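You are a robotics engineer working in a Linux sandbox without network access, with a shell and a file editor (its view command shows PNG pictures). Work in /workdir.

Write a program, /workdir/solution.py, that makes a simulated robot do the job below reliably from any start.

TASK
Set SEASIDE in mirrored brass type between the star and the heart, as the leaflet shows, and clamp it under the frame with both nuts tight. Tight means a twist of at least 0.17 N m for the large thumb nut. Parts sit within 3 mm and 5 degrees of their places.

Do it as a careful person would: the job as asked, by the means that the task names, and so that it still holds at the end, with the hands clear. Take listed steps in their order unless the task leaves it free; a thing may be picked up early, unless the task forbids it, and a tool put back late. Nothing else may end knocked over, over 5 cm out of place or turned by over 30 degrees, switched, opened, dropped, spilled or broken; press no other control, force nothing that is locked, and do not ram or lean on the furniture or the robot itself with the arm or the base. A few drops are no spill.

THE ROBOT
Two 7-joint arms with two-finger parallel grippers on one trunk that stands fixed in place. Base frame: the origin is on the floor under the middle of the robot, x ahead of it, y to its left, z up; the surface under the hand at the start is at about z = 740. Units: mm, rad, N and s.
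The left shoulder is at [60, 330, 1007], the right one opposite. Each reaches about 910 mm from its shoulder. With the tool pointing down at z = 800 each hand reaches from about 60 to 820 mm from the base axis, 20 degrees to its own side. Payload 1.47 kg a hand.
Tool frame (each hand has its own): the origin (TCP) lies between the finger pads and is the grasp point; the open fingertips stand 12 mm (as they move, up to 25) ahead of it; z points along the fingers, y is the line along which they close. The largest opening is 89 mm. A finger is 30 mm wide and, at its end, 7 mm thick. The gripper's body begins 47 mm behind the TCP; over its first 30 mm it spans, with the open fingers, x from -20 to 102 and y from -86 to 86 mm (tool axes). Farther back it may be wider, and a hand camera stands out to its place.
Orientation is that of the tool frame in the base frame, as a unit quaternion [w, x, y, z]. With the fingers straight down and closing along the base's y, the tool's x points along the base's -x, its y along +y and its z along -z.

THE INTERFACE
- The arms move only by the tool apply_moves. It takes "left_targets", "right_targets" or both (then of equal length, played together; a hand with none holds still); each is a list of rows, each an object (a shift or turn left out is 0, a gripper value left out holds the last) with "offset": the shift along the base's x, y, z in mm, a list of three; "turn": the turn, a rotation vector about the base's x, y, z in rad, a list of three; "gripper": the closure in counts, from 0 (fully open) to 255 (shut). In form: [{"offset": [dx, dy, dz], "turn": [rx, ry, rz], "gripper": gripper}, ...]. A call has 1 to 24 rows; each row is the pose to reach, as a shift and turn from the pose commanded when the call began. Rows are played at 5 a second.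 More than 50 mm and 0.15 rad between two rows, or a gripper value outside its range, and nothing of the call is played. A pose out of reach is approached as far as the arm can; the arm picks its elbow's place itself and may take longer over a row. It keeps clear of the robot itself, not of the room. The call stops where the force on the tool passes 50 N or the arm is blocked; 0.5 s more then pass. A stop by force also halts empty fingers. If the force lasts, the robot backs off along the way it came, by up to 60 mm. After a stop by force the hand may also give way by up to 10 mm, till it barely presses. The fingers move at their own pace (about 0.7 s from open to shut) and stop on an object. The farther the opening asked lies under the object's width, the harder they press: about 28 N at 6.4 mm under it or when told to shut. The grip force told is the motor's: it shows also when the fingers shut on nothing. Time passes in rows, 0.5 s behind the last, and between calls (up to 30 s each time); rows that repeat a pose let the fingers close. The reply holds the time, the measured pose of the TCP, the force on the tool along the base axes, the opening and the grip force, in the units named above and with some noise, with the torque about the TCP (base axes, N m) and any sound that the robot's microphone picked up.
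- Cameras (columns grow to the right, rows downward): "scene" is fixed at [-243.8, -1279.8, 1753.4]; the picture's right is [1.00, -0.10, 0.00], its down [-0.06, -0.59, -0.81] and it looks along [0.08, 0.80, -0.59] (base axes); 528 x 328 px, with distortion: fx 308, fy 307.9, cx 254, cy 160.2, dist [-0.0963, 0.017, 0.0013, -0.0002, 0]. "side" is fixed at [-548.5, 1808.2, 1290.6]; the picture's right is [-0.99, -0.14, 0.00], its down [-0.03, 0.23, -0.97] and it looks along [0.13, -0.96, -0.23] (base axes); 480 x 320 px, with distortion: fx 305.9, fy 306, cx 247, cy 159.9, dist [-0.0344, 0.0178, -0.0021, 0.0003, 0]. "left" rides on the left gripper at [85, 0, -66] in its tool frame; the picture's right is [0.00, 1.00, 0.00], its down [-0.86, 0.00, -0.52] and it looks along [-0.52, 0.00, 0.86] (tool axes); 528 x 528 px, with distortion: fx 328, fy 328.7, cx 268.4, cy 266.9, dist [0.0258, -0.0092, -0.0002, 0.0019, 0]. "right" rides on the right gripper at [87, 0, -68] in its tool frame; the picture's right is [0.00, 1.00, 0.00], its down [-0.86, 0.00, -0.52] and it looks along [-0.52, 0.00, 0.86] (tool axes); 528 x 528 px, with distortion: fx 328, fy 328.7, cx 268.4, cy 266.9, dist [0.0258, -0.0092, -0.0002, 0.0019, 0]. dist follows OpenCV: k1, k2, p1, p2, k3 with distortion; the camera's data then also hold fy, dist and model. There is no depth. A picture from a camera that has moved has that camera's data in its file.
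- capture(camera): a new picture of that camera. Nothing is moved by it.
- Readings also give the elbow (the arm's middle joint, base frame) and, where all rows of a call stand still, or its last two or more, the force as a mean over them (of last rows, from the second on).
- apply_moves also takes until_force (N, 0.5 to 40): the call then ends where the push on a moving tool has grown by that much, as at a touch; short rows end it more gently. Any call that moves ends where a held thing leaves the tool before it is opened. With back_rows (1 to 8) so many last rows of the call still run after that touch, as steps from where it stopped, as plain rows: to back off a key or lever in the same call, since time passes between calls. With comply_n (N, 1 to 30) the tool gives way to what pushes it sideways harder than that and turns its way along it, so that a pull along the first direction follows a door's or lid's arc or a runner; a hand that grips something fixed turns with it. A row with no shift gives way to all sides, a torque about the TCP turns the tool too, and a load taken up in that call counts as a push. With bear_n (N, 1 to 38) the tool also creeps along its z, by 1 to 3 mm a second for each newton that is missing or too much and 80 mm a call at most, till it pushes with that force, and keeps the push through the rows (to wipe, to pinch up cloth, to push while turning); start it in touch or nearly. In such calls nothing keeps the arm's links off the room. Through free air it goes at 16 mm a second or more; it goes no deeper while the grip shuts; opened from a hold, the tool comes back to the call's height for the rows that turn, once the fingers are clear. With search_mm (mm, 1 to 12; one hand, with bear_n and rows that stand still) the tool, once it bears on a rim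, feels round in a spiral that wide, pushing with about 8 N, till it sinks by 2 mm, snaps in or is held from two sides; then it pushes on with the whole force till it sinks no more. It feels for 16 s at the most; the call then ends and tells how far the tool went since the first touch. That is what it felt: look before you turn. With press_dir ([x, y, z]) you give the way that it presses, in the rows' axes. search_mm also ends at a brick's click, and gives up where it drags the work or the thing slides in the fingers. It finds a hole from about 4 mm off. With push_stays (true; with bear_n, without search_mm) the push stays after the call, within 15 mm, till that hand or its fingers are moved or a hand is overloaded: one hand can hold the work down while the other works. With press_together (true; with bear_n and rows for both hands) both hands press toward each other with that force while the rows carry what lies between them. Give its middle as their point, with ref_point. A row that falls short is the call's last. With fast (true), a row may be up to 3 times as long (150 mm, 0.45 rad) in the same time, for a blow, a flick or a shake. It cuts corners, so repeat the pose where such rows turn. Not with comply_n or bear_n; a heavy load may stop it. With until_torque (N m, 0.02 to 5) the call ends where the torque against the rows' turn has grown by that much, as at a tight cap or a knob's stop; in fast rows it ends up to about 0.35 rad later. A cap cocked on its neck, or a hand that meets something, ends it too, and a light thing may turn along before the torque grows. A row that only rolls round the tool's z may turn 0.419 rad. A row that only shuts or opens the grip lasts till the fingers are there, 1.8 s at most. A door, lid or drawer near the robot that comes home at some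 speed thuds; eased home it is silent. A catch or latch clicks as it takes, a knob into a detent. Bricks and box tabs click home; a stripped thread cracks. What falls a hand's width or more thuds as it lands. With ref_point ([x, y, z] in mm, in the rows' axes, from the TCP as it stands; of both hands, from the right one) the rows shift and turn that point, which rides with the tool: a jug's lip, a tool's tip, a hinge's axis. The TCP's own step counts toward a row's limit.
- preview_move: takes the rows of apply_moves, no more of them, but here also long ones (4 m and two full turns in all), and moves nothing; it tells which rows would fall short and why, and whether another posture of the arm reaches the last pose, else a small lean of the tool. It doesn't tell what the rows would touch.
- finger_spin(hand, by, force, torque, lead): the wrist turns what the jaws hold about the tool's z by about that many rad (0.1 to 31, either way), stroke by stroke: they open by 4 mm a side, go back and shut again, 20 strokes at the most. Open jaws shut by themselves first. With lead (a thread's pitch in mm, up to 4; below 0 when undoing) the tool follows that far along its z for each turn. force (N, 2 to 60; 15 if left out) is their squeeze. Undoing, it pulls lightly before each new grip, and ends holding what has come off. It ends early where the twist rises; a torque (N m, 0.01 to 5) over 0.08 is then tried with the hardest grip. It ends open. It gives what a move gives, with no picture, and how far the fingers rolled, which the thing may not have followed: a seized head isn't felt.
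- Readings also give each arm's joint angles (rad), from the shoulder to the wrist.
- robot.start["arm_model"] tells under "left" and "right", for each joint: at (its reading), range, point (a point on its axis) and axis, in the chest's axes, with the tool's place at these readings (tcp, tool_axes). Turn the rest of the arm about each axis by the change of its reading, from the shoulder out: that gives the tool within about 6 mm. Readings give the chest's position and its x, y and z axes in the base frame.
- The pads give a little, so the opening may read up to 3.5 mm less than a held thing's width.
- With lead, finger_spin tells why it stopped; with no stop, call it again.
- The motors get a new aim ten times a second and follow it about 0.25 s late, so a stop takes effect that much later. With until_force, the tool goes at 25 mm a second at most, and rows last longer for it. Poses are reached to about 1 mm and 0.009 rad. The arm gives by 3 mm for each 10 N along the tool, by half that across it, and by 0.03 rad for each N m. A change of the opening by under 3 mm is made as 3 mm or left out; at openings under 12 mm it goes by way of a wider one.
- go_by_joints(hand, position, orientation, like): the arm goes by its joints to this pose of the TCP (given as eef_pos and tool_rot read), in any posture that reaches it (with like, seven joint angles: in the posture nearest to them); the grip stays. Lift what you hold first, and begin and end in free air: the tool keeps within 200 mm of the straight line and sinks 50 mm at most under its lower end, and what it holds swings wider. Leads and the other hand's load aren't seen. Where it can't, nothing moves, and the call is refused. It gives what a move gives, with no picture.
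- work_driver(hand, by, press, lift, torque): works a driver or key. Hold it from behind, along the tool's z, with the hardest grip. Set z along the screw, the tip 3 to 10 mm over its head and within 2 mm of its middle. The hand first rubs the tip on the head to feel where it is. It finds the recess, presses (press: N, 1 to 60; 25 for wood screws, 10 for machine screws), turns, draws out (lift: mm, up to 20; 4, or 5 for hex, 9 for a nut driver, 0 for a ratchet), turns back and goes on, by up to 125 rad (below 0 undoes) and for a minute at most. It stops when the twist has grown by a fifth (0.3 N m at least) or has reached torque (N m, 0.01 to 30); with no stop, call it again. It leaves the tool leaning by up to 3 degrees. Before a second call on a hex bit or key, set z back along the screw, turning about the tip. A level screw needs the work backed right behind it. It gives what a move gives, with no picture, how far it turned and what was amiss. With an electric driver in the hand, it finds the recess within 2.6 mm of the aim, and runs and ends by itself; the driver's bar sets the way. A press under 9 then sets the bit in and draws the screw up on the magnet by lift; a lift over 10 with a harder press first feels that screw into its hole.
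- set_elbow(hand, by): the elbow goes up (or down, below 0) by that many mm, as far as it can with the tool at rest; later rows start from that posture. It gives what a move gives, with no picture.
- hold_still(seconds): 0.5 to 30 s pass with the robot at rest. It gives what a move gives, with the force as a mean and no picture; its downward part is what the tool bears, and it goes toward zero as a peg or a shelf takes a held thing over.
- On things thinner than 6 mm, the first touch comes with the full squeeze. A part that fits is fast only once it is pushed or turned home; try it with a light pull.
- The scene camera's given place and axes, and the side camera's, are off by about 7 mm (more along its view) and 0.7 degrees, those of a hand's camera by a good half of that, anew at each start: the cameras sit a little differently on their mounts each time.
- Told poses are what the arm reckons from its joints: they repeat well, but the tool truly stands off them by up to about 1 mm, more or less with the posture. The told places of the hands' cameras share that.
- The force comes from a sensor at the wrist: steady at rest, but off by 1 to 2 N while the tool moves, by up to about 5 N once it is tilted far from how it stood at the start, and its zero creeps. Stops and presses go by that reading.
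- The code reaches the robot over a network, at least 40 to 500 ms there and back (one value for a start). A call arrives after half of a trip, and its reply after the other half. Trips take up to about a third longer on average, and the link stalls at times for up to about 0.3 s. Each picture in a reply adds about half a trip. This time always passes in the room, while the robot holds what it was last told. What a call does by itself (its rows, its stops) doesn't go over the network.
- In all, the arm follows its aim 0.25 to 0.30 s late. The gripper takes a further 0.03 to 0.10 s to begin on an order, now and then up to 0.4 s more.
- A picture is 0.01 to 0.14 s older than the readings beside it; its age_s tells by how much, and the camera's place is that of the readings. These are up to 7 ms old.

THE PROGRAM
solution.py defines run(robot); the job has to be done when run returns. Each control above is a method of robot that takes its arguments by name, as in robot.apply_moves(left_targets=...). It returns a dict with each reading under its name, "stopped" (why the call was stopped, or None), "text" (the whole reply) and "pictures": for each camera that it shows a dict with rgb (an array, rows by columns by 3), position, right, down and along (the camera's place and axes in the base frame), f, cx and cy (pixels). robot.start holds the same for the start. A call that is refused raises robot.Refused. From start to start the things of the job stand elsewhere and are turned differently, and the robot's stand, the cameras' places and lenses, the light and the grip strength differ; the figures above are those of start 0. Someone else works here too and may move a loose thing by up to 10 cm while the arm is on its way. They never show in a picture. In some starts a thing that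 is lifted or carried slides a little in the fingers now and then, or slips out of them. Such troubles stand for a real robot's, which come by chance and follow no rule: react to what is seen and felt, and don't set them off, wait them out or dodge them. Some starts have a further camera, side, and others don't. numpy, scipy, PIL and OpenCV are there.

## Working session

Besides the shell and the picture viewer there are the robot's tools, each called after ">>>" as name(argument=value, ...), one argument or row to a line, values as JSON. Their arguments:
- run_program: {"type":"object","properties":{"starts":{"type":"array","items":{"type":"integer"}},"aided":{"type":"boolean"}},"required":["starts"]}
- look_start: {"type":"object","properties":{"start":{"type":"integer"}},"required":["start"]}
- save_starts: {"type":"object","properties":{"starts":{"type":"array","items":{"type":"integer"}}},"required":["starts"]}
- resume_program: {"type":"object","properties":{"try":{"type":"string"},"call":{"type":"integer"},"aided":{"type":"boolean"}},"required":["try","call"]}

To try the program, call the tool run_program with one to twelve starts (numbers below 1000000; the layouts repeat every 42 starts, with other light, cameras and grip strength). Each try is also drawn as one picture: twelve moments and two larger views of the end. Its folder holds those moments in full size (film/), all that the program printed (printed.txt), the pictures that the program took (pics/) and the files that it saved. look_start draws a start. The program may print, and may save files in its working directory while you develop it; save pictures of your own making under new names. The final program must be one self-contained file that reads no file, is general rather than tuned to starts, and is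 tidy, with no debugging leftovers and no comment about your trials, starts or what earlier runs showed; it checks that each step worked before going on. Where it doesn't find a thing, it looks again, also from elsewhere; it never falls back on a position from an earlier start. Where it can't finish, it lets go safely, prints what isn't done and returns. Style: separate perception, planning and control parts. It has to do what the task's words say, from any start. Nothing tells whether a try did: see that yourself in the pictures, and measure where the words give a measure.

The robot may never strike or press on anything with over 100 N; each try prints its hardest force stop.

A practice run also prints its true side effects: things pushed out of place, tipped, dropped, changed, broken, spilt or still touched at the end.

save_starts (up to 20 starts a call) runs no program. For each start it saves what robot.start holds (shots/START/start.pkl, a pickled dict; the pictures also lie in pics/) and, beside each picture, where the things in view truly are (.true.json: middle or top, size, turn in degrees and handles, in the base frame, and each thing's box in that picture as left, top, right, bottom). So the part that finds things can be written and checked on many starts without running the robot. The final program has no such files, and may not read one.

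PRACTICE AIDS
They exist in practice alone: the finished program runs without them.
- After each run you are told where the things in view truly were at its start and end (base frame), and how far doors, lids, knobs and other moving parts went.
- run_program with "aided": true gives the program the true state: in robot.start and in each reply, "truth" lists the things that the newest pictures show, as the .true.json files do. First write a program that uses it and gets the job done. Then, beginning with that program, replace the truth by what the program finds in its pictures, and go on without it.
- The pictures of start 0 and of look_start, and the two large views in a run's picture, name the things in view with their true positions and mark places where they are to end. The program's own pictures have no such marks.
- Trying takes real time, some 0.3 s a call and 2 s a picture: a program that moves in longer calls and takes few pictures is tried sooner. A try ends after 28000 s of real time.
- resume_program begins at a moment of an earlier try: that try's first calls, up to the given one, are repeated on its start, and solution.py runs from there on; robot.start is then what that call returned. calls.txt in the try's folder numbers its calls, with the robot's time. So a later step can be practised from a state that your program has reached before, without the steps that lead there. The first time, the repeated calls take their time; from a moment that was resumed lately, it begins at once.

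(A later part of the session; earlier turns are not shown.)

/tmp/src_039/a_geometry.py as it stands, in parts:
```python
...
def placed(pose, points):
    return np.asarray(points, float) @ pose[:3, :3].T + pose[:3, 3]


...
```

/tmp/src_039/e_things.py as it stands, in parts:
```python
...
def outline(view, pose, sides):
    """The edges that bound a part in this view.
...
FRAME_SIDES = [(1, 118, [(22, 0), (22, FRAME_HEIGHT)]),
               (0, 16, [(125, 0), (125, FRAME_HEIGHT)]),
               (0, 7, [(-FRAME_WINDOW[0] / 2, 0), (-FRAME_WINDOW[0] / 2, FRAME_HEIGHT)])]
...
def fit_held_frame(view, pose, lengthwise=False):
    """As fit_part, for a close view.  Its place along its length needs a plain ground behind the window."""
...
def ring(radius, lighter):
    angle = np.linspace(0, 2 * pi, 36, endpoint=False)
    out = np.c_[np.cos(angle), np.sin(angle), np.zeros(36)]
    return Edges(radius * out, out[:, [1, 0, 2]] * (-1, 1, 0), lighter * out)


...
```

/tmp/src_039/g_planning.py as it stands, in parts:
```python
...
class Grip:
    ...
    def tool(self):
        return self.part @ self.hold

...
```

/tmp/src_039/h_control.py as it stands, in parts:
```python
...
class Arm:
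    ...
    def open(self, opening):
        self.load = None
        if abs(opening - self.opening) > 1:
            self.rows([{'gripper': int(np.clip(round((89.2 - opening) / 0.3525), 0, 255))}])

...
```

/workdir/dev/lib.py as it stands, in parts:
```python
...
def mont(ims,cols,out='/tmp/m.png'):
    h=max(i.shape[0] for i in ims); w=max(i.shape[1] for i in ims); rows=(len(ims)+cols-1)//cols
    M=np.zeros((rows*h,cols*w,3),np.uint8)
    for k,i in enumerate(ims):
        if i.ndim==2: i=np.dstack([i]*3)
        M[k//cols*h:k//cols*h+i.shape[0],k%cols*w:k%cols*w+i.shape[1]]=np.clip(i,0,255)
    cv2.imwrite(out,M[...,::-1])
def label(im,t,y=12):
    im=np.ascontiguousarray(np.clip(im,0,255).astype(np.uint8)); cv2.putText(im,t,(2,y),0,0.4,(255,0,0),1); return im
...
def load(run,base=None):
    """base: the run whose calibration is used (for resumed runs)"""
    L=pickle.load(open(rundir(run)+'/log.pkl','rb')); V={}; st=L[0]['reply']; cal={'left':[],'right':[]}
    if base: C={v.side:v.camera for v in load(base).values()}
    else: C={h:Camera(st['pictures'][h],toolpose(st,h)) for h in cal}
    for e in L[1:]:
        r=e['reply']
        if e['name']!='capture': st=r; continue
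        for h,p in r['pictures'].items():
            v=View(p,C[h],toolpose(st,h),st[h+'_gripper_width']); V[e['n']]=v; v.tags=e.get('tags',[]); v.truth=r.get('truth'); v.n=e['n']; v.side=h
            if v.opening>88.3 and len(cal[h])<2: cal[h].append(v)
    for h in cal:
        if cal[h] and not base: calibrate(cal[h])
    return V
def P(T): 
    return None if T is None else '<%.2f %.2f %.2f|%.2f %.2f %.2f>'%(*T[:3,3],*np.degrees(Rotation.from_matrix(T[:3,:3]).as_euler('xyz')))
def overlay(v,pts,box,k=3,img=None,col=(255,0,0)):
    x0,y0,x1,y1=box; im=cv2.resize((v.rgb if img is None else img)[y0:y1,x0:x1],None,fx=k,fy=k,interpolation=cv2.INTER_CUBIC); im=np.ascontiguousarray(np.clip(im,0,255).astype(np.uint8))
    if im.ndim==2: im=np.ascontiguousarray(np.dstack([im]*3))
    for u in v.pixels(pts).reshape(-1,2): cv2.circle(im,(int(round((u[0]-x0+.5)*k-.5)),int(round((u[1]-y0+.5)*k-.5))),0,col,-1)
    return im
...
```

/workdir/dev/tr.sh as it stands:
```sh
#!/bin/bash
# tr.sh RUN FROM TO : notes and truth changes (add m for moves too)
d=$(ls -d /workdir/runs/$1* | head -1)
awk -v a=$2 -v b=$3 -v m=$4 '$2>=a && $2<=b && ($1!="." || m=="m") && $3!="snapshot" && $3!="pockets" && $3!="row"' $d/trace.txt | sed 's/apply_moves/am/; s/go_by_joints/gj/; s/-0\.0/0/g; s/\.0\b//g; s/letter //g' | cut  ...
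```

>>> run_program(
  starts=[337,332],
  aided=true,
)

```text
start 337: the program ran to its end; ended at 861 s after 456 calls; force stops 0; side effects: none; picture: runs/045_start337/film.png
truly, at the start (base frame, mm): type holder middle [575.0, -133.0, 760.0], turned -14.0 degrees; star type middle [612.0, 118.0, 760.0], turned -90.0 degrees; letter s type middle [684.0, 178.0, 760.0], turned 90.0 degrees; letter e type middle [540.0, 298.0, 760.0], turned -82.0 degrees; letter a type middle [540.0, 118.0, 760.0], turned -90.0 degrees; letter s type middle [612.0, 238.0, 760.0], turned 0.0 degrees; letter i type middle [540.0, 238.0, 760.0], turned -96.0 degrees; letter d type middle [689.0, 256.0, 760.0], turned -129.0 degrees; letter e type middle [612.0, 178.0, 760.0], turned 180.0 degrees; heart type middle [540.0, 178.0, 760.0], turned -85.0 degrees; clamp frame middle [661.0, -385.0, 756.0], turned -66.0 degrees; large thumb nut middle [544.0, -321.0, 758.0], turned -91.0 degrees; large thumb nut middle [543.0, -401.0, 758.0], turned -91.0 degrees; type board middle [610.0, 220.0, 744.0], turned -90.0 degrees; letter t type middle [612.0, 298.0, 760.0], turned 85.0 degrees; letter f type middle [684.0, 118.0, 760.0], turned -90.0 degrees
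truly, at the end (base frame, mm): type holder middle [400.0, -4.0, 760.0], turned -90.0 degrees; star type middle [400.0, -88.0, 766.0], turned -90.0 degrees; letter s type middle [400.0, -4.0, 766.0], turned 90.0 degrees; letter e type middle [401.0, 59.0, 766.0], turned -90.0 degrees; letter a type middle [400.0, -25.0, 766.0], turned -90.0 degrees; letter s type middle [400.0, -67.0, 766.0], turned -90.0 degrees; letter i type middle [401.0, 17.0, 766.0], turned -90.0 degrees; letter d type middle [401.0, 38.0, 766.0], turned -90.0 degrees; letter e type middle [400.0, -46.0, 766.0], turned -90.0 degrees; heart type middle [401.0, 80.0, 766.0], turned -90.0 degrees; clamp frame middle [400.0, -3.0, 763.0], turned -90.0 degrees; eyelet tin middle [515.0, -625.0, 755.0], turned -84.0 degrees; red tape gun middle [399.0, -728.0, 769.0], turned 0.0 degrees; clamp board middle [588.0, -391.0, 748.0], turned -91.0 degrees; letter t type middle [612.0, 298.0, 760.0], turned 85.0 degrees; type board middle [610.0, 220.0, 744.0], turned -90.0 degrees
Trying again to set type 3 (D), because a part slipped out of the left hand.
SEASIDE is set and clamped.

start 332: the program ran to its end; ended at 981 s after 474 calls; force stops 0; side effects: none; picture: runs/045_start332/film.png
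truly, at the start (base frame, mm): type holder middle [684.0, -40.0, 760.0], turned 144.0 degrees; star type middle [712.0, 168.0, 760.0], turned -90.0 degrees; letter s type middle [782.0, 239.0, 760.0], turned 91.0 degrees; letter e type middle [642.0, 332.0, 760.0], turned 51.0 degrees; letter a type middle [640.0, 168.0, 760.0], turned -90.0 degrees; letter s type middle [712.0, 288.0, 760.0], turned 0.0 degrees; letter i type middle [640.0, 288.0, 760.0], turned -96.0 degrees; letter d type middle [784.0, 288.0, 760.0], turned 90.0 degrees; letter e type middle [716.0, 244.0, 760.0], turned 73.0 degrees; heart type middle [640.0, 228.0, 760.0], turned -85.0 degrees; clamp frame middle [743.0, -344.0, 759.0], turned -94.0 degrees; large thumb nut middle [648.0, -268.0, 758.0], turned -94.0 degrees; large thumb nut middle [659.0, -339.0, 758.0], turned 14.0 degrees
truly, at the end (base frame, mm): type holder middle [401.0, -9.0, 760.0], turned 90.0 degrees; star type middle [402.0, 75.0, 766.0], turned 89.0 degrees; letter s type middle [402.0, 53.0, 766.0], turned 90.0 degrees; letter e type middle [401.0, -73.0, 766.0], turned 89.0 degrees; letter a type middle [401.0, 11.0, 766.0], turned 90.0 degrees; letter s type middle [401.0, -10.0, 766.0], turned 90.0 degrees; letter i type middle [401.0, -31.0, 766.0], turned -90.0 degrees; letter d type middle [401.0, -52.0, 766.0], turned 89.0 degrees; letter e type middle [402.0, 33.0, 766.0], turned 90.0 degrees; heart type middle [401.0, -94.0, 766.0], turned 90.0 degrees; clamp frame middle [402.0, -9.0, 763.0], turned -90.0 degrees; large thumb nut middle [402.0, 103.0, 777.0], turned -126.0 degrees; large thumb nut middle [401.0, -121.0, 777.0], turned -13.0 degrees; red tape gun middle [499.0, -677.0, 769.0],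 turned 0.0 degrees; eyelet tin middle [615.0, -575.0, 755.0], turned -84.0 degrees; clamp board middle [689.0, -341.0, 748.0], turned -94.0 degrees
truly, parts that move: brown carton left bottom flap turns from 90 (shut) to 0 (open) degrees: 0 at the start, 0 to 0 on the way, 0 at the end
Trying again to set type 2 (E), because a part slipped out of the left hand.
SEASIDE is set and clamped.
```

```bash
cd /workdir/dev; cat ../runs/044_start337/pics/255_right.json | head -c 900; echo; sed -n 234,300p ../runs/044_start337/calls.txt | tr '\n' ';'; cat > /tmp/b.py <<'E'
from lib import *
d='/workdir/runs/044_start337/pics/'
ims=[]
for n in (239,248,252,255,290,293,296,372,381,385,393,397,400,958,961,964):
    im=cv2.imread(d+f'{n:03d}_right.png')[...,::-1]
    ims.append(label(cv2.resize(im,(400,400),interpolation=cv2.INTER_AREA),str(n)))
mont(ims,4)
E
./py /tmp/b.py; W=230 ./tr.sh 045_start337 250 300
```

```text
{"position": [402.5, 107.2, 869.0], "right": [1.0, -0.0027, 0.0012], "down": [-0.0029, -0.7971, 0.6038], "along": [-0.0007, -0.6038, -0.7971], "f": 328.0, "cx": 268.4, "cy": 266.9, "fy": 328.7, "dist": [0.0258, -0.0092, -0.0002, 0.0019, 0], "model": "radial", "age_s": 0.035}
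234 401.8 s apply_moves;235 403.1 s apply_moves;236 404.8 s apply_moves;237 406.0 s apply_moves;238 407.8 s apply_moves;239 409.0 s apply_moves;240 410.8 s apply_moves;241 412.0 s apply_moves;242 413.7 s apply_moves;243 414.9 s apply_moves;244 416.7 s apply_moves;245 417.9 s apply_moves;246 419.5 s apply_moves;247 420.6 s apply_moves;248 421.8 s hold_still;249 422.1 s capture;250 423.2 s apply_moves;251 424.5 s hold_still;252 424.9 s capture;253 426.6 s apply_moves;254 427.8 s hold_still;255 428.2 s capture;256 429.8 s apply_moves;257 431.4 s apply_moves;258 432.7 s apply_moves;259 434.2 s apply_moves;260 435.4 s apply_moves;261 437.1 s apply_moves;262 438.4 s apply_moves;263 440.2 s apply_moves;264 441.5 s apply_moves;265 443.2 s apply_moves;266 444.5 s apply_moves;267 446.2 s apply_moves;268 447.4 s apply_moves;269 449.1 s apply_moves;270 450.3 s apply_moves;271 451.9 s apply_moves;272 453.1 s apply_moves;273 455.0 s apply_moves;274 456.2 s apply_moves;275 457.9 s apply_moves;276 459.1 s apply_moves;277 460.9 s apply_moves;278 462.1 s apply_moves;279 463.9 s apply_moves;280 465.2 s apply_moves;281 467.0 s apply_moves;282 468.2 s apply_moves;283 470.0 s apply_moves;284 471.2 s apply_moves;285 472.9 s apply_moves;286 473.9 s apply_moves;287 475.2 s hold_still;288 475.5 s capture;289 476.7 s apply_moves;290 478.0 s hold_still;291 478.3 s capture;292 479.9 s apply_moves;293 481.2 s hold_still;294 481.5 s capture;295 483.0 s apply_moves;296 484.7 s apply_moves;297 486.0 s apply_moves;298 487.7 s apply_moves;299 488.9 s apply_moves;300 490.5 s apply_moves;# 250 miss 19.63 <-1.1 2.6 -19.6|-0.2 0.4 0>
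# 252 miss 19.63 <1 -1.9 -19.7|-0.2 0.4 0>
# 254 miss 19.63 <0.6 2.5 -19.7|-0.2 0.2 0>
# 256 insert 7 -0.17 <-2.7 0 0.3|-0.2 0.4 0>
T 259 clamp frame(400, -3, 763) y-90 t0
# 259 ends [[-112.00 -0.30 0.31] [112.00 0.12 -0.89]] 0.95
# 260 plan <541.9 -318.4 747.3|0 0 -90> <0 0 38.3|180 0 180> 37 2.05
# 264 plan <542.7 -400.6 747.3|0 0 -90> <0 0 38.3|180 0 180> 37 0.87
# 267 plan <542.5 -400.8 747.3|0 0 -90> <0 0 38.3|180 0 180> 37 2.00
T 276 large thumb nut(398, 25, 807) y-91 t0
# 278 insert 0 0.00 <0.5 -0.6 0|-0.1 -0.1 -0.2>
T 283 large thumb nut(401, 108, 783) y-91 t0
# 283 plan <544.3 -320.6 747.3|0 0 -90> <0 0 38.3|180 0 180> 37 2.00
# 286 plan <544.4 -320.5 747.3|0 0 -90> <0 0 38.3|180 0 180> 37 2.00
T 295 large thumb nut(396, -173, 808) y-95 t0
# 297 insert 0 0.20 <-0.7 -0.4 -0.2|0.1 -0.1 -0.1>
```

View /tmp/m.png

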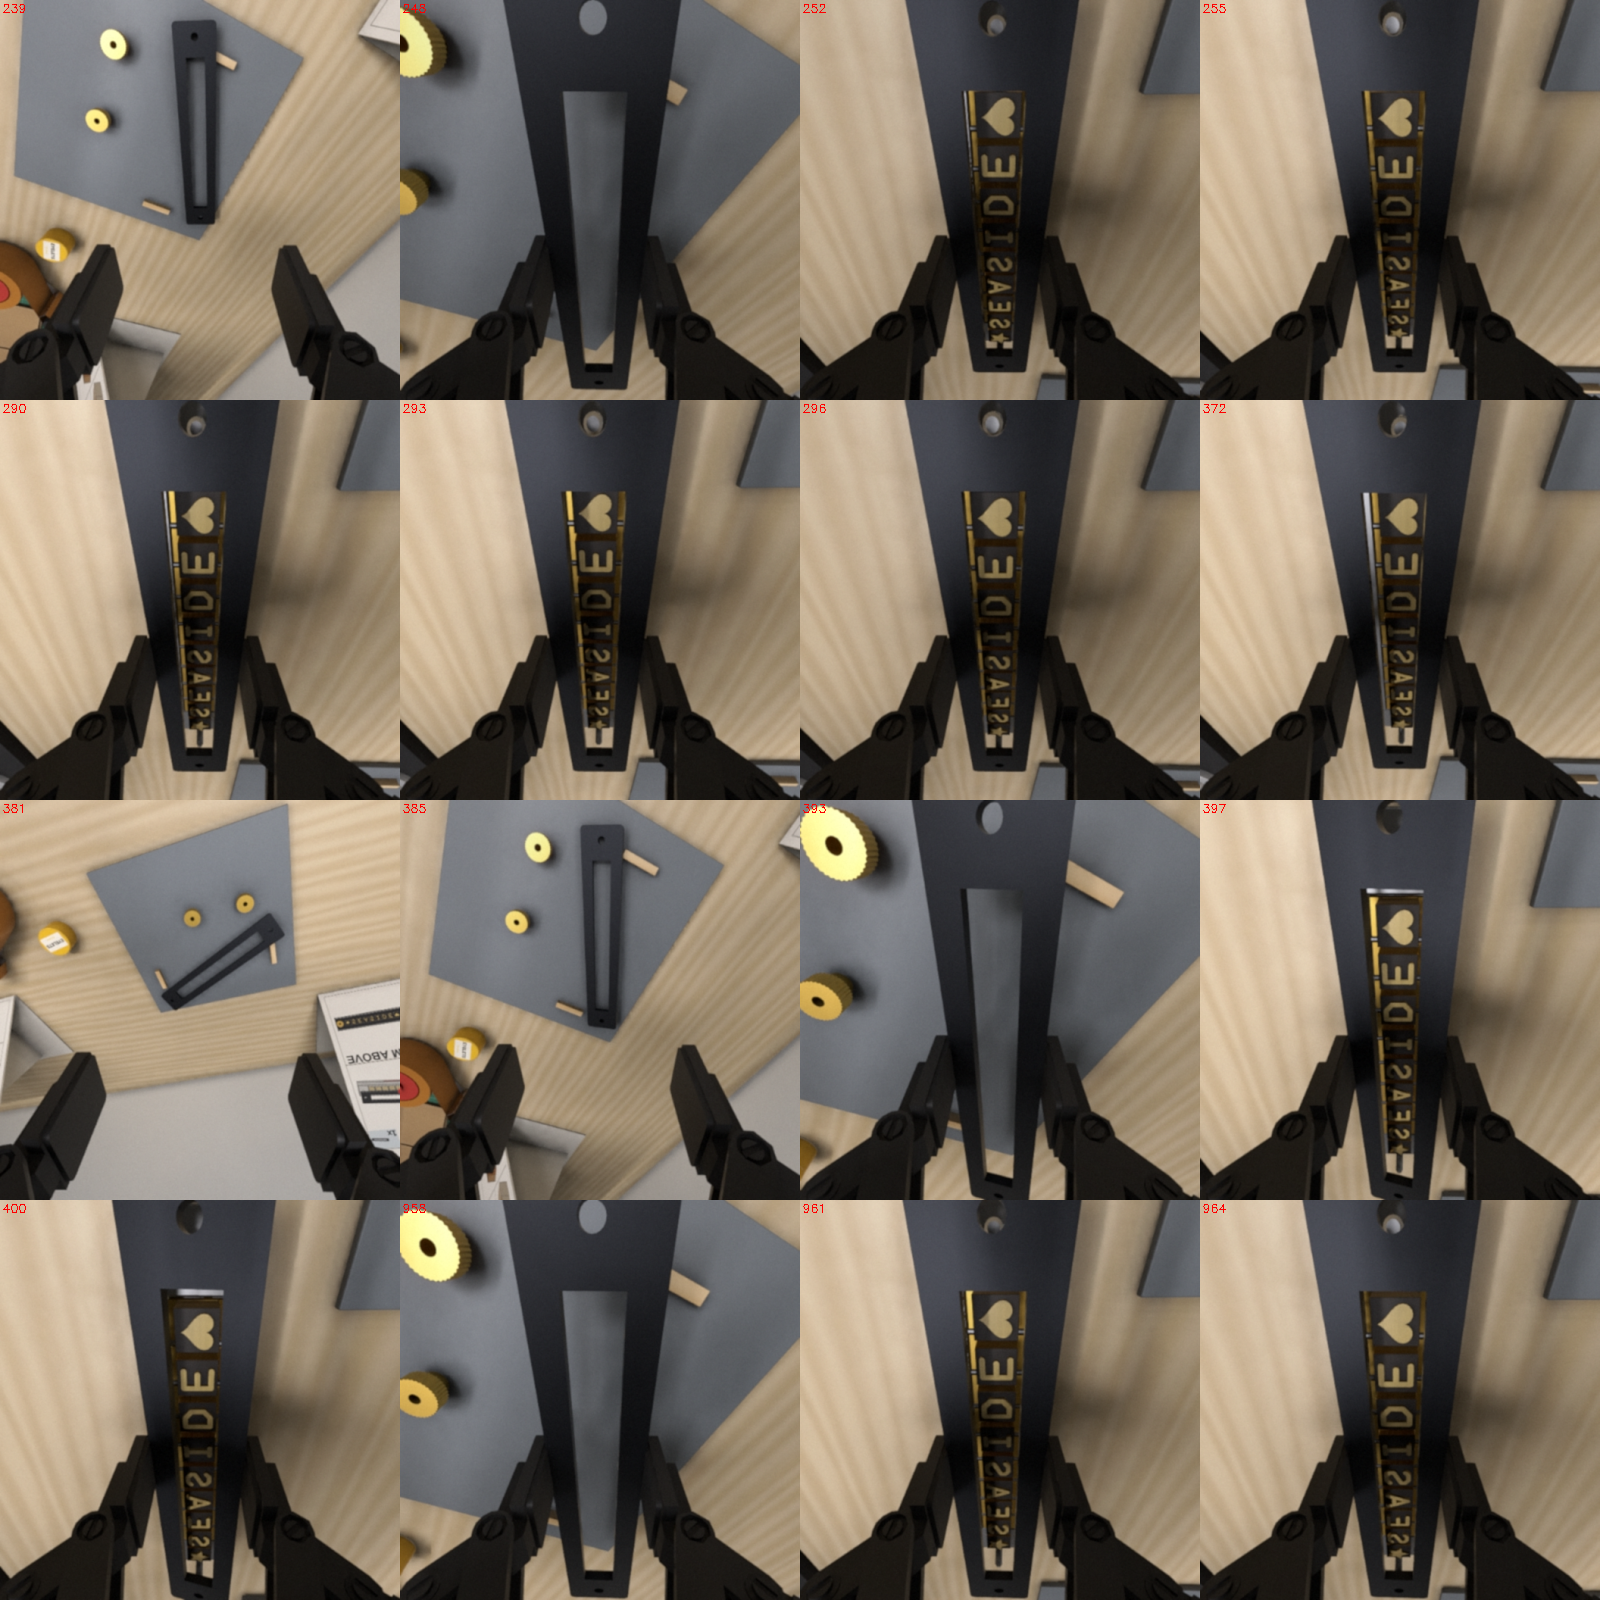

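```bash
cd /workdir/dev; W=230 ./tr.sh 045_start337 215 260;  W=230 ./tr.sh 045_start332 200 330 | grep -iE "frame|miss|insert|off|ends"; sed -n 1,166p src/e_things.py
```

```text
# 216 insert 0 -0.30 <-0.1 -0.5 0.3|-0.1 -0.1 -0.1>
T 221 star type(401, -88, 766) y-90 t0
# 222 plan <667.1 -386.4 742.8|0 0 -67> <-15 0 17.9|180 0 180> 74 3.08
# 226 frame <661 -384 746.2|0 0 114.3> 0.94 0.85 0.94 2 True
# 226 plan <661 -384 746.2|0 0 -65.7> <-15 0 17.9|180 0 180> 74 1.22
T 234 clamp frame(661, -386, 805) y-66 t3
# 234 held frame <5.5 -0.1 5.9|0 2.6 -0.1> 0.95 0
T 237 clamp frame(400, 0, 794) y-90 t1
# 237 held frame <0 0 0|0 0 0> 0.97 0
# 237 off <-0.6 -0.8 29.4|0.1 0.3 0.2>
T 240 clamp frame(401, -1, 787) y-90 t1
# 240 held frame <0 0 0|0 0 0> 0.96 0
# 240 off <0.5 0.6 23.2|0.1 0.3 0.5>
# 242 miss 19.73 <-0.9 0.3 -19.7|-0.1 0.3 0.1>
# 244 miss 19.93 <0.4 0.5 -20|-0.1 0.3 0>
# 246 miss 19.63 <-0.6 -1.3 -19.6|-0.2 0.2 0.1>
# 248 miss 19.43 <1.3 -0.4 -19.5|-0.2 0.2 0>
# 250 miss 19.63 <-1.1 2.6 -19.6|-0.2 0.4 0>
# 252 miss 19.63 <1 -1.9 -19.7|-0.2 0.4 0>
# 254 miss 19.63 <0.6 2.5 -19.7|-0.2 0.2 0>
# 256 insert 7 -0.17 <-2.7 0 0.3|-0.2 0.4 0>
T 259 clamp frame(400, -3, 763) y-90 t0
# 259 ends [[-112.00 -0.30 0.31] [112.00 0.12 -0.89]] 0.95
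# 260 plan <541.9 -318.4 747.3|0 0 -90> <0 0 38.3|180 0 180> 37 2.05
# 201 insert 0 0.40 <0.3 -0.3 -0.4|-0.1 0.1 -0.1>
# 229 insert 0 0.10 <0.3 -0.1 -0.1|-0.1 -0.1 0.1>
# 247 insert 0 0.20 <-0.2 -0.1 -0.2|0 -0.2 0.2>
# 257 frame <745.1 -333.4 762.1|0 0 86.7> 0.91 0.70 0.74 1 False
# 261 frame <742.7 -343.5 752.9|0 0 86.4> 0.95 0.97 0.97 2 True
T 269 clamp frame(743, -345, 796) y-94 t0
# 269 held frame <1.1 -0.1 2.2|0 0.2 0.1> 0.98 1
T 272 clamp frame(401, -9, 794) y-90 t0
# 272 held frame <0 0 -0.1|0 0 0> 0.98 0
# 272 off <-0.9 -0.6 29.6|0.1 0.1 0.2>
T 275 clamp frame(402, -9, 788) y-90 t0
# 275 held frame <0 0 0|0 0 0> 0.98 0
# 275 off <-0.3 0.2 23.6|0.1 0.1 0.2>
# 277 insert 0 0.31 <0.6 0.1 -0.3|0.1 0.1 -0.2>
T 280 clamp frame(402, -9, 763) y-90 t0
# 280 ends [[-112.00 -0.23 -0.18] [112.00 0.66 -1.25]] 0.99
# 296 insert 0 0.20 <0.1 0.2 -0.2|0.1 -0.1 0>
# 315 insert 0 3.40 <0.7 0 -3.4|0 0 0.2>


# ======================================================================================
# Perception: holder, frame and nuts
# ======================================================================================

def within(points, length, width):
    return (np.abs(points[..., 0]) <= length / 2) & (np.abs(points[..., 1]) <= width / 2)


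def find_bar(view, likeness, z, size, window):
    """The level pose at which a bar of this size best fills what is like it, and how well."""
    step = 2.5
    points, values, _ = top_view(view, likeness.astype(np.float32), z, step)
    best = (-1.0, None)
    for yaw in radians(np.arange(0, 180, 3)):
        local = placed(turn(z=-yaw), sheet(size[0] + 40, size[0] + 40, step))
        inside = within(local, *size) & ~within(local, *window)
        around = within(local, size[0] + 32, size[1] + 32) & ~within(local, size[0] + 10, size[1] + 10)
        kernel = (inside / inside.sum() - around / around.sum()).astype(np.float32) / 2
        _, score, _, (column, row) = cv2.minMaxLoc(
            cv2.filter2D(values, -1, kernel, borderType=cv2.BORDER_CONSTANT))
        if score > best[0]:
            best = (score, level(*points[row, column], yaw))
    return best


def outline(view, pose, sides):
    """The edges that bound a part in this view.

    Each side is (axis, half length, profile); its profile lists corners as (offset, height).
    """
    camera = placed(inv(pose), view.pose[:3, 3])
    segments = []
    for axis, half, profile in sides:
        out, along = np.eye(3)[axis], np.eye(3)[1 - axis]
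        for sign in (-1, 1):
            offset, z = max(profile, key=lambda c: (c[0] - sign * camera[axis]) / (camera[2] - c[1]))
            middle = sign * offset * out + (0, 0, z)
            segments.append((middle - half * along, middle + half * along, sign * out))
    edges = Edges.of(segments, 1.5)
    margins = [view.shows(placed(pose, edges.points + side * edges.lighter)) for side in (-1.5, 1.5)]
    return edges.only(margins[0] & margins[1])


def fit_part(view, image, pose, sides, spread, reach):
    """Refines a part's pose on its outline.  Gives the pose, and the edge points that were found."""
    for reaches in ((reach, reach / 2 + 1), (2.5, 2)):
        edges = outline(view, pose, sides)
        if len(edges.points) < 30:
            return pose, 0.0, edges
        values, found = edges.fit(view, image, lambda v: inv(pose @ nudge(v * spread)) @ view.pose, 6, reaches)
        pose = pose @ nudge(values * spread)
    return pose, found.mean(), edges.only(found)


def ends_seen(edges):
    """How many of a bar's two ends are among these edge points."""
    across = np.abs(edges.lighter[:, 0]) > 0.5
    return sum(np.sum(across & (end * edges.points[:, 0] > 0)) >= 6 for end in (-1, 1))


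# The holder's polished flanks mirror the table, so its grey ends at their upper edges.
HOLDER_SIDES = [(1, 119, [(26, POCKET_Z), (18, RIM_Z)]),
                (0, 16, [(126, POCKET_Z), (124, RIM_Z)])]
FRAME_SIDES = [(1, 118, [(22, 0), (22, FRAME_HEIGHT)]),
               (0, 16, [(125, 0), (125, FRAME_HEIGHT)]),
               (0, 7, [(-FRAME_WINDOW[0] / 2, 0), (-FRAME_WINDOW[0] / 2, FRAME_HEIGHT)])]


def greyness(view):
    """One on grey things, minus one on the wooden table and on brass."""
    return np.clip((view.camera.wood_warmth - 0.05 - view.warmth) / 0.025, -1, 1)


def is_brass(view):
    """Where the picture is yellower than wood.  Brass looks paler where it gleams."""
    excess = cv2.blur(view.yellowness, (3, 3)) - view.camera.wood_yellowness
    return (excess > np.interp(view.rgb[..., 1], (160, 210), (0.07, 0.03))) & (view.grey > 30)


def floor_under(view, pose, radius):
    """The height of what a thing stands on, by the colour round it: a grey board or the table."""
    points = placed(at_height(pose, BOARD_Z), ring(radius, 1).points)
    grey = view.sample(greyness(view).astype(np.float32), points[None])[0] > 0
    return BOARD_Z if grey[view.shows(points)].sum() > 0.35 * view.shows(points).sum() else TABLE_Z


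def moved_to_floor(view, pose, height, floor_z):
    """The pose, moved along the line of sight to its top till it stands on that floor."""
    eye, top = view.pose[:3, 3], placed(pose, (0, 0, height))
    return shift(*(top - eye) * (floor_z - pose[2, 3]) / (top[2] - eye[2])) @ pose


def standing_types(view):
    """The types that stand on a board or on the table."""
    types = []
    for found in find_types(view, BOARD_Z):
        floor_z = floor_under(view, found.pose, 23)
        types.append(fit_glyph(view, found.glyph, moved_to_floor(view, found.pose, TYPE_HEIGHT, floor_z)))
    return types


def fit_holder(view, pose, reach=6):
    """As fit_part.  The holder's place along its length stays as it is unless an end is seen."""
    image = view.rgb[..., 0] - view.rgb[..., 2]
    fitted, share, edges = fit_part(view, image, pose, HOLDER_SIDES, (5, 5, 0, 0, 0, 0.03), reach)
    if not ends_seen(edges):
        fitted = fitted @ shift(x=(inv(fitted) @ pose)[0, 3])
    return fitted, share, edges


def find_holder(view):
    score, pose = find_bar(view, greyness(view), TABLE_Z + POCKET_Z, HOLDER_SIZE, window=(192, 30))
    if score < 0.72:
        return None
    pose, share, edges = fit_holder(view, pose @ shift(z=-POCKET_Z))
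    return pose if share > 0.55 and ends_seen(edges) == 2 else None


def pocket_edges(view, holder, empty):
    """The pockets' rim near the camera, and where the empty pockets' dark walls meet their floors and tops."""
    eye = placed(inv(holder), view.pose[:3, 3])[0]
    half = len(ROW) * POCKET_PITCH / 2 - 2
    edges = Edges.of([((-half, side * 14.3, RIM_Z), (half, side * 14.3, RIM_Z), (0, side, 0)) for side in (-1, 1)], 2)
    for place in empty:
        for side in (-1, 1):
            for offset, z, lighter in ((9.4, POCKET_Z, -side), (10.15, RIM_Z - 0.3, side)):
                x = pocket(np.eye(4), place)[0, 3] + side * offset
                if side * (x - eye) > 3:
                    edges += Edges.of([((x, -10, z), (x, 10, z), (lighter, 0, 0))], 1)
    return edges.only((np.abs(edges.points[:, 0] - eye) < 60) & view.shows(placed(holder, edges.points)))


def fit_pockets(view, holder, empty):
    """Refines the holder's pose on a close view of its pockets; None if they aren't there.

    The gap beside a type looks much like a pocket's wall, so a fit near the given pose is preferred.
    """
    def merit(x, y):
        return edges.contrast(view, view.grey, inv(holder @ shift(x, y)) @ view.pose) - 0.016 * min(abs(x), 2.5)

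    spread = np.array([2, 2, 0, 0, 0, 0.02])
    edges = pocket_edges(view, holder, empty)
    if len(edges.points) < 30:
        return None
    offsets = sorted(np.arange(-7, 7.1, 0.5), key=abs)
    has_walls = np.any(edges.lighter[:, 0])
    steps = [(x, y) for x in (offsets if has_walls else [0]) for y in offsets]
    holder = holder @ shift(*max(steps, key=lambda step: merit(*step)))
    edges = pocket_edges(view, holder, empty)
    values, found = edges.fit(view, np.log(view.grey + 10),
                              lambda v: inv(holder @ nudge(v * spread)) @ view.pose, 6, (2, 1.5, 1.5))
    note('pockets', holder @ nudge(values * spread), found.mean())
    return holder @ nudge(values * spread) if found.mean() > 0.6 else None


def shows_label(view, holder):
    """Whether the red FRONT label is seen on this side of the holder."""
    flank = holder @ shift(0, -HOLDER_SIZE[1] / 2, POCKET_Z / 2) @ turn(x=pi / 2)
    points = placed(flank, sheet(80, 30, 1.0))
    red, green, blue = np.moveaxis(view.sample(view.rgb, points), -1, 0)
    label = (red > 1.35 * green) & (red - green > 2 * (green - blue)) & view.shows(points)
    return label.sum() > 150 and placed(inv(flank), view.pose[:3, 3])[2] > 0
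```

```bash
cd /workdir/dev; grep -n "def likeliest_offset" -A16 src/g_planning.py; for d in ../runs/03[0-9]* ../runs/04[1235]*; do [ -f $d/trace.txt ] || continue; awk -v d=$(basename $d) '/held frame/ && !h {h=$0; sub(/.*held frame/,"",h)} /# [0-9]+ off/ {f=1} f && /insert/ {s=$0; sub(/.*insert/,"",s); print d, h, " => ", s; f=0; h=""}' $d/trace.txt; done | sed 's/-0\.0/0/g; s/\.0\b//g' | cut -c1-150
```

```text
250:def likeliest_offset(misses, play):
251-    """Where to try next for a hole with this much play, after these tries have missed it."""
252-    spots = play * sheet(10, 10, 0.33).reshape(-1, 3)
253-    chance = (1 + (norm(spots, axis=1) / play) ** 2) ** -2
254-    for miss in misses:
255-        chance[np.abs(spots - miss)[:, :2].max(1) < play] *= 0.1
256-    goes_in = np.abs(spots[:, None] - spots).max(-1) < 0.8 * play
257-    return spots[np.argmax(goes_in @ chance)]
258-
259-
260-def free_spot(bench, arm):
261-    """A place on the bare table, on the arm's side of the holder, to put a small part down.
262-
263-    It is turned so that the hand has room and reach to lean toward its -x.
264-    """
265-    sign = arm.kinematics.sign
266-    spots = [level(WORK_X - 50, sign * y, TABLE_Z, sign * radians(-120)) for y in (195, 255, 315)]
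030_start28  <-0.6 0 1|0 1 0.1> 0.98 1  =>   0 0.80 <0.5 0.3 -0.8|0 0.2 -0.1>
032_start1  <0.6 0 4.7|0 2.4 -0.2> 0.98 1  =>   0 -0.50 <0.3 0.4 0.5|0 0.2 0.1>
032_start31  <-3.1 -0.2 4.9|0 0.2 -0.4> 0.98 1  =>   2 10.57 <0.1 0.4 -10.6|-0.1 0 0.1>
032_start32  <-0.7 -0.1 1.8|0 0.1 -0.1> 0.99 1  =>   0 1.19 <0.5 0 -1.2|0 0 -0.2>
032_start33  <1.1 0 0.9|0 0.6 -0.1> 0.98 1  =>   0 0.12 <0 -0.3 -0.1|-0.1 0.1 -0.2>
032_start34  <0.7 -0.1 1.7|0 0.3 -0.2> 0.98 1  =>   0 0.91 <0.3 0.2 -0.9|0 0 0.1>
032_start35  <0.1 0 0.8|0 0.1 -0.2> 0.94 0  =>   0 0.16 <0 0.2 -0.2|0 0.2 -0.3>
032_start36  <-1.6 0 -0.5|0 -0.2 -0.1> 0.95 1  =>   0 0.36 <0.4 0.2 -0.4|-0.1 0 -0.1>
032_start37  <0.2 -0.2 1.2|0 -0.2 -0.1> 0.98 1  =>   0 0.68 <0.3 0.5 -0.7|-0.2 0 0.2>
032_start38  <2.1 -0.1 1.6|0 0.2 0> 0.87 1  =>   0 0.49 <0 -0.2 -0.5|0.2 0.2 -0.2>
032_start39  <0.7 0 1|0 0.4 -0.4> 0.97 1  =>   4 10.83 <0 -0.3 -10.8|0.1 0.3 -0.1>
032_start40  <1 0 1.3|0 0.4 0.1> 0.98 1  =>   0 0.57 <-0.1 0.5 -0.6|0 0.2 0.1>
032_start41  <-1.3 0 0.8|0 2.3 0> 0.92 2  =>   0 0.27 <0.8 0.5 -0.3|-0.1 0 -0.2>
037_start44  <0 0 0.1|0 0.1 0.1> 0.91 1  =>   0 0.86 <-0.1 0 -0.9|-0.1 0 0>
038_start210  <-0.2 -0.1 4.1|0 2.2 -0.1> 0.91 1  =>   0 0.10 <1.2 0.2 -0.1|-0.3 0 0.1>
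038_start211  <0.9 0 4.2|0 2.4 0> 0.99 1  =>   0 0.77 <0.5 0.6 -0.8|0 0.2 -0.1>
038_start212  <0.2 -0.1 0.9|0 0.4 0.1> 0.99 1  =>   0 02 <0.6 -0.2 0|0.1 0 0.1>
038_start213  <1.1 0.1 1.3|0 0.4 -0.2> 0.98 1  =>   0 1.12 <0.1 0.2 -1.1|0 -0.2 0>
038_start214  <0.2 -0.1 -0.2|0 0 -0.1> 0.97 1  =>   0 0.36 <0.4 0.2 -0.4|0 0.2 0.2>
038_start215  <1.1 -0.1 1|0 0.2 -0.1> 0.96 1  =>   0 0.25 <0.5 0.6 -0.3|0.1 0.2 -0.2>
038_start216  <-0.4 -0.1 0.7|0 0.1 -0.1> 0.98 1  =>   0 -0.14 <0.5 0.3 0.1|-0.1 0.1 0.3>
038_start217  <0.7 0 1.1|0 0.2 -0.1> 0.96 1  =>   0 -0.18 <0.8 0.3 0.2|-0.1 0.3 0.1>
038_start218  <-0.5 0 0.2|0 -0.1 -0.1> 0.97 0  =>   0 0.45 <0.2 0.5 -0.5|0.2 -0.1 -0.1>
038_start219  <0.2 0 0.6|0 -0.2 0.1> 0.98 1  =>   0 0.85 <0.8 0.9 -0.8|0 0 -0.1>
038_start220  <-0.7 0 0.8|0 -0.2 0> 0.97 0  =>   0 0.01 <0.6 0.3 0|-0.2 0.1 0.2>
038_start221  <1.7 -0.1 1.8|0 0.2 0.1> 0.98 1  =>   0 0.71 <0.5 0 -0.7|0.2 0.2 0>
039_start222  <0.4 -0.1 1.6|0 0.2 -0.1> 0.99 1  =>   0 0.16 <0.3 0.1 -0.2|0.1 0.1 -0.1>
039_start223  <0.8 0.1 0.8|0 0.1 -0.1> 0.96 1  =>   0 0.92 <0.9 0.4 -1|-0.2 0.3 0.3>
039_start224  <0.2 0 4.8|0.3 2.3 -0.1> 0.99 2  =>   3 0.42 <0.5 0.4 -0.5|-0.1 0.3 -0.4>
039_start225  <-0.7 0.1 1.3|0.1 -0.1 0.3> 0.88 1  =>   0 -0.10 <0.5 0.2 0|0 0 0>
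039_start226  <-2.5 0 1.2|0 0 0> 0.83 1  =>   0 0.40 <0.8 -0.2 -0.5|0 0.1 -0.2>
039_start227  <-1.1 0 0.2|0 0.1 0> 0.97 1  =>   0 -0.81 <0.3 0.1 0.8|-0.1 0 0.1>
039_start228  <0.2 0.1 0.9|0 0.1 -0.1> 0.97 0  =>   0 -0.25 <0 -0.3 0.2|0 0.1 -0.2>
039_start229  <0.7 0 1.8|0 0.1 -0.2> 0.98 1  =>   0 01 <0.5 0.2 0|-0.2 0.1 0.1>
039_start230  <-1.1 0 2.9|0 0.8 0> 0.94 1  =>   0 2.41 <0.2 -0.1 -2.4|0.1 -0.1 0.2>
039_start231  <0 -0.1 1.9|0 0.3 0> 0.91 1  =>   0 0.75 <-0.1 -0.2 -0.8|-0.1 0.1 0>
039_start232  <-0.8 -0.2 0.2|0 0.2 -0.1> 0.96 1  =>   3 0.33 <1.2 -1 -0.3|0.1 0.2 0.2>
039_start233  <1.5 0 2.1|0 0.3 -0.2> 0.98 1  =>   0 0.74 <-0.1 -0.5 -0.7|0 0.1 -0.2>
043_start246  <0.8 0 0.4|0 0 -0.1> 0.98 1  =>   0 0.20 <0.3 0.5 -0.2|0 0.2 0>
043_start247  <0.3 0 0.8|0 -0.1 -0.1> 0.98 1  =>   0 02 <0.8 0.3 0|0 0.2 -0.3>
043_start248  <-1.2 0 0.6|0 -0.1 -0.1> 0.95 1  =>   0 0.29 <0.6 0.6 -0.3|0 0 -0.1>
043_start249  <0.6 0 1.5|0 0 -0.1> 0.98 1  =>   1 0.56 <0 -0.3 -0.6|-0.1 0.5 -0.2>
043_start250  <-0.4 0 0.8|0 0.2 -0.1> 0.97 1  =>   0 0.24 <0 0.4 -0.2|0 0.3 -0.1>
043_start251  <0.6 0.1 2.5|0 2.4 0.1> 0.93 1  =>   0 0.03 <0.5 0.6 0|-0.1 0.2 0.1>
043_start263  <1 0.1 1|0 0.5 0.1> 0.95 0  =>   0 0.90 <-0.2 -0.1 -0.9|0 0.2 -0.1>
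043_start272  <-2 0 1.1|0 -0.3 -0.2> 0.95 1  =>   0 0.04 <0.5 0.4 0|0.1 -0.1 -0.1>
045_start332  <1.1 -0.1 2.2|0 0.2 0.1> 0.98 1  =>   0 0.31 <0.6 0.1 -0.3|0.1 0.1 -0.2>
045_start337  <5.5 -0.1 5.9|0 2.6 -0.1> 0.95 0  =>   7 -0.17 <-2.7 0 0.3|-0.2 0.4 0>
```

```bash
cd /workdir/dev; cat > /tmp/b.py <<'E'
from lib import *
V=load('045_start337')
ims=[]
for n in (234,237,240):
    k=min(V,key=lambda m:abs(m-n)); v=V[k]; print(k,[t[0] for t in v.tags])
    hold=[t for t in v.tags if t[0]=='inframe'][0][1]
    f,share,e=fit_held_frame(v,v.tool@inv(hold),n==234)
    print(P(inv(f)@v.tool),share, P(inv(f)@v.pose))
    pts=outline(v,f,FRAME_SIDES).points
    rg=np.vstack([ring(4.2,1).points+(s*112,0,z) for s in (-1,1) for z in (0,6)])
    im=(v.rgb/255)**0.6*255
    ims.append(overlay(v,placed(f,np.vstack([pts,rg])),(180,0,340,160),3,im))
    ims.append(overlay(v,placed(f,np.vstack([pts,rg])),(180,368,340,528),3,im))
mont(ims[0::2]+ims[1::2],3)
E
./py /tmp/b.py
```

```text
234 ['inframe']
<-20.30 0.08 18.67|-180.00 2.60 -179.87> 0.9494949494949495 <-112.52 3.08 84.69|146.22 0.21 90.29>
237 ['inframe']
<-20.31 0.07 18.69|-180.00 2.63 -179.88> 0.9680851063829787 <-112.56 3.08 84.66|146.19 0.21 90.28>
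240 ['inframe']
<-20.31 0.07 18.67|-180.00 2.63 -179.89> 0.9627659574468085 <-112.56 3.09 84.65|146.19 0.21 90.28>
```

View /tmp/m.png

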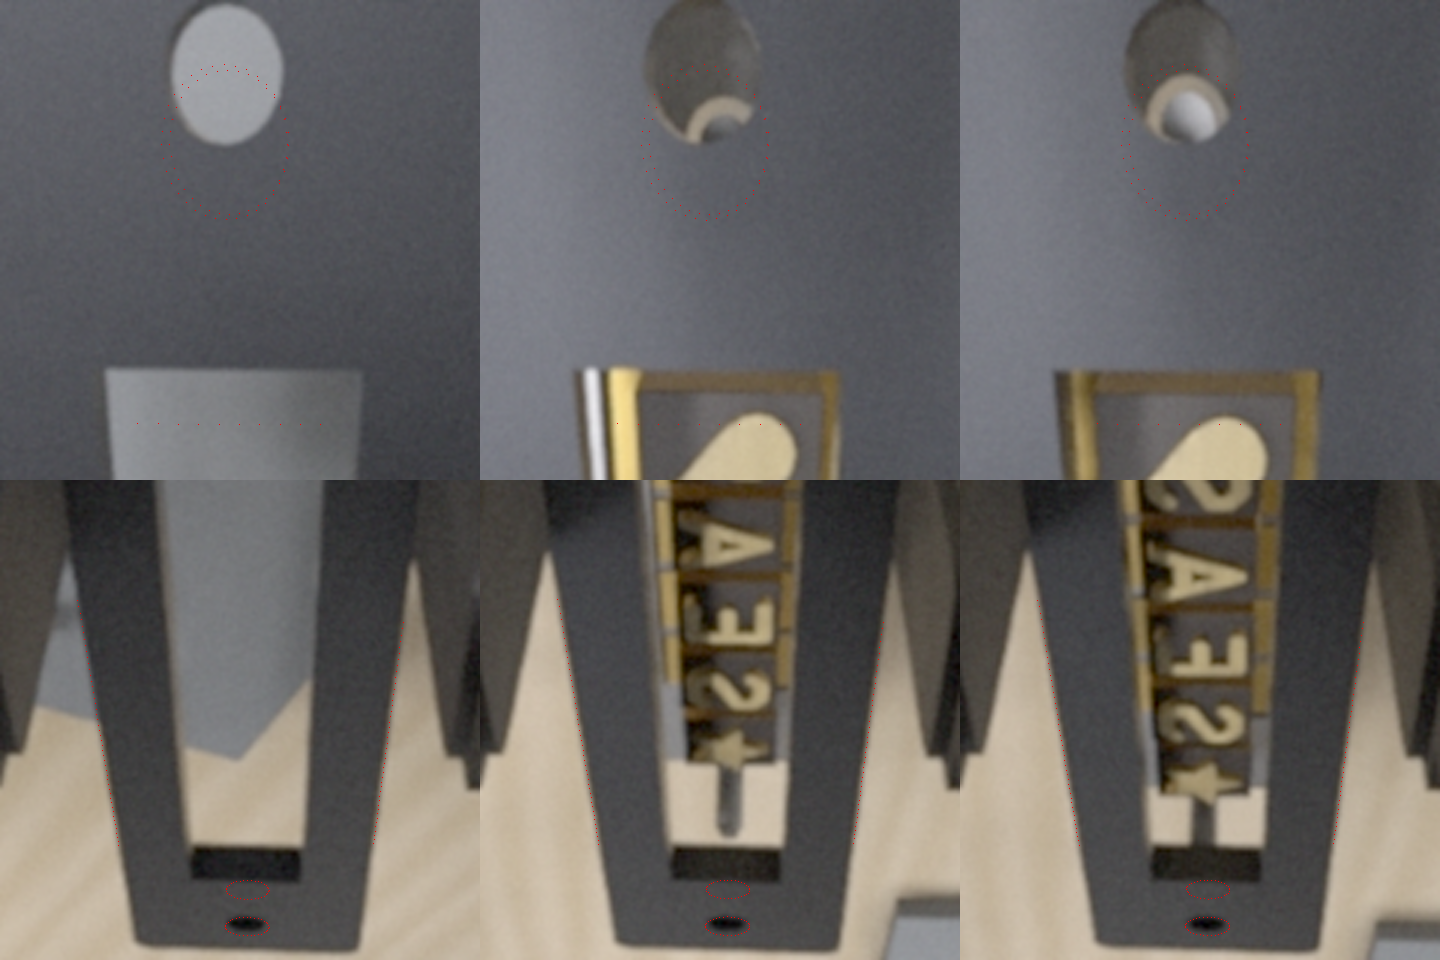

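```bash
cd /workdir/dev; grep -n "def frame_grips" -A22 src/g_planning.py; cat > /tmp/b.py <<'E'
from lib import *
import os
out=[]
for d in sorted(glob.glob('/workdir/runs/0[2-4]*')):
    if not os.path.exists(d+'/log.pkl'): continue
    run=os.path.basename(d)
    tr=open(d+'/trace.txt').read()
    if 'inframe' not in tr and 'held frame' not in tr: continue
    try:
        L=pickle.load(open(d+'/log.pkl','rb'))
        if 'left' not in L[0]['reply'].get('pictures',{}) or 'right' not in L[0]['reply']['pictures']: continue
        if 'survey' not in tr: continue
        V=load(run)
    except Exception as e:
        print(run,'skip',repr(e)[:60]); continue
    seq=[]
    for n,v in sorted(V.items()):
        t=[t for t in v.tags if t[0]=='inframe']
        if t: seq.append(dict(n=n,rgb=v.rgb.astype(np.uint8),tool=v.tool,opening=v.opening,mount=v.camera.mount,ww=v.camera.wood_warmth,wy=v.camera.wood_yellowness,f=v.focal,c=v.centre,dist=v.distortion,hold=t[0][1],truth=v.truth))
    if seq: pickle.dump(seq,open(f'/tmp/hf_{run}.pkl','wb')); print(run,len(seq),end='; ',flush=True)
E
time ./py /tmp/b.py
```

```text
200:def frame_grips(frame):
201-    """Grips a little off the frame's middle, so that the camera sees an end of its window."""
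202-    width = FRAME_SIZE[1]
203-    return [Grip(frame @ turn(z=flip), grip_pose(-x, tip_z, 0, radians(lean), width), width, opening,
204-                 3 * abs(lean) + 0.3 * abs(x - 15) + 5 * (tip_z + 5) + 0.5 * (74 - opening), leeway=4 - tip_z)
205-            for flip in (0, pi) for x in (15, 28, 41) for tip_z in (-5, 1)
206-            for lean in (0, -5, 5, -10, 10) for opening in (74, 60)]
207-
208-
209-HOOK_OPENING = 30
210-
211-
212-def hooking_way(holder, frame, kinematics):
213-    """The tool's first and last pose to draw a frame off the holder, by one finger in its window."""
214-    offset = placed(inv(level(*frame[:2, 3], 0, yaw_of(frame))), holder[:3, 3])[1]
215-    away = level(*frame[:2, 3], TABLE_Z, yaw_of(frame) + (pi if offset > 0 else 0))
216-    ways = [[away @ shift(y=finger + HOOK_OPENING / 2) @ grip_pose(0, 2.5, yaw, 0, HOOK_OPENING)
217-             for finger in (8, max(30, 84 - abs(offset)))] for yaw in (0, pi)]
218-    return min(ways, key=lambda way: abs(kinematics.roll(way[0])))
219-
220-
221-# A nut is held by the top of its head alone, so that the turning fingers pass over the types.
222-NUT_HOLD = grip_pose(0, NUT_HEIGHT - 7, 0, 0, NUT_WIDTH)
020_start10 3; 020_start5 6; 020_start6 3; 020_start7 3; 020_start9 3; 021_start11 23; 021_start12 3; 021_start13 13; 021_start14 3; 021_start16 3; 021_start17 3; 021_start4 9; 024_start15 3; 024_start18 3; 024_start19 3; 024_start20 3; 024_start22 3; 024_start23 3; 024_start24 3; 024_start25 3; 024_start8 3; 029_start14 3; 029_start22 3; 029_start28 4; 029_start29 3; 032_start1 3; 032_start31 3; 032_start32 3; 032_start33 3; 032_start34 3; 032_start35 3; 032_start36 3; 032_start37 3; 032_start38 3; 032_start39 3; 032_start40 3; 032_start41 3; 038_start210 3; 038_start211 3; 038_start212 3; 038_start213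 3; 038_start214 3; 038_start215 3; 038_start216 3; 038_start217 3; 038_start218 3; 038_start219 3; 038_start220 3; 038_start221 3; 039_start222 3; 039_start223 3; 039_start224 3; 039_start225 3; 039_start226 3; 039_start227 3; 039_start228 3; 039_start229 3; 039_start230 3; 039_start231 3; 039_start232 3; 039_start233 3; 043_start246 3; 043_start247 3; 043_start248 3; 043_start249 3; 043_start250 3; 043_start251 3; 043_start263 3; 043_start272 3; 045_start332 3; 045_start337 3; 
real	0m58.458s
user	0m50.114s
sys	0m4.800s
```

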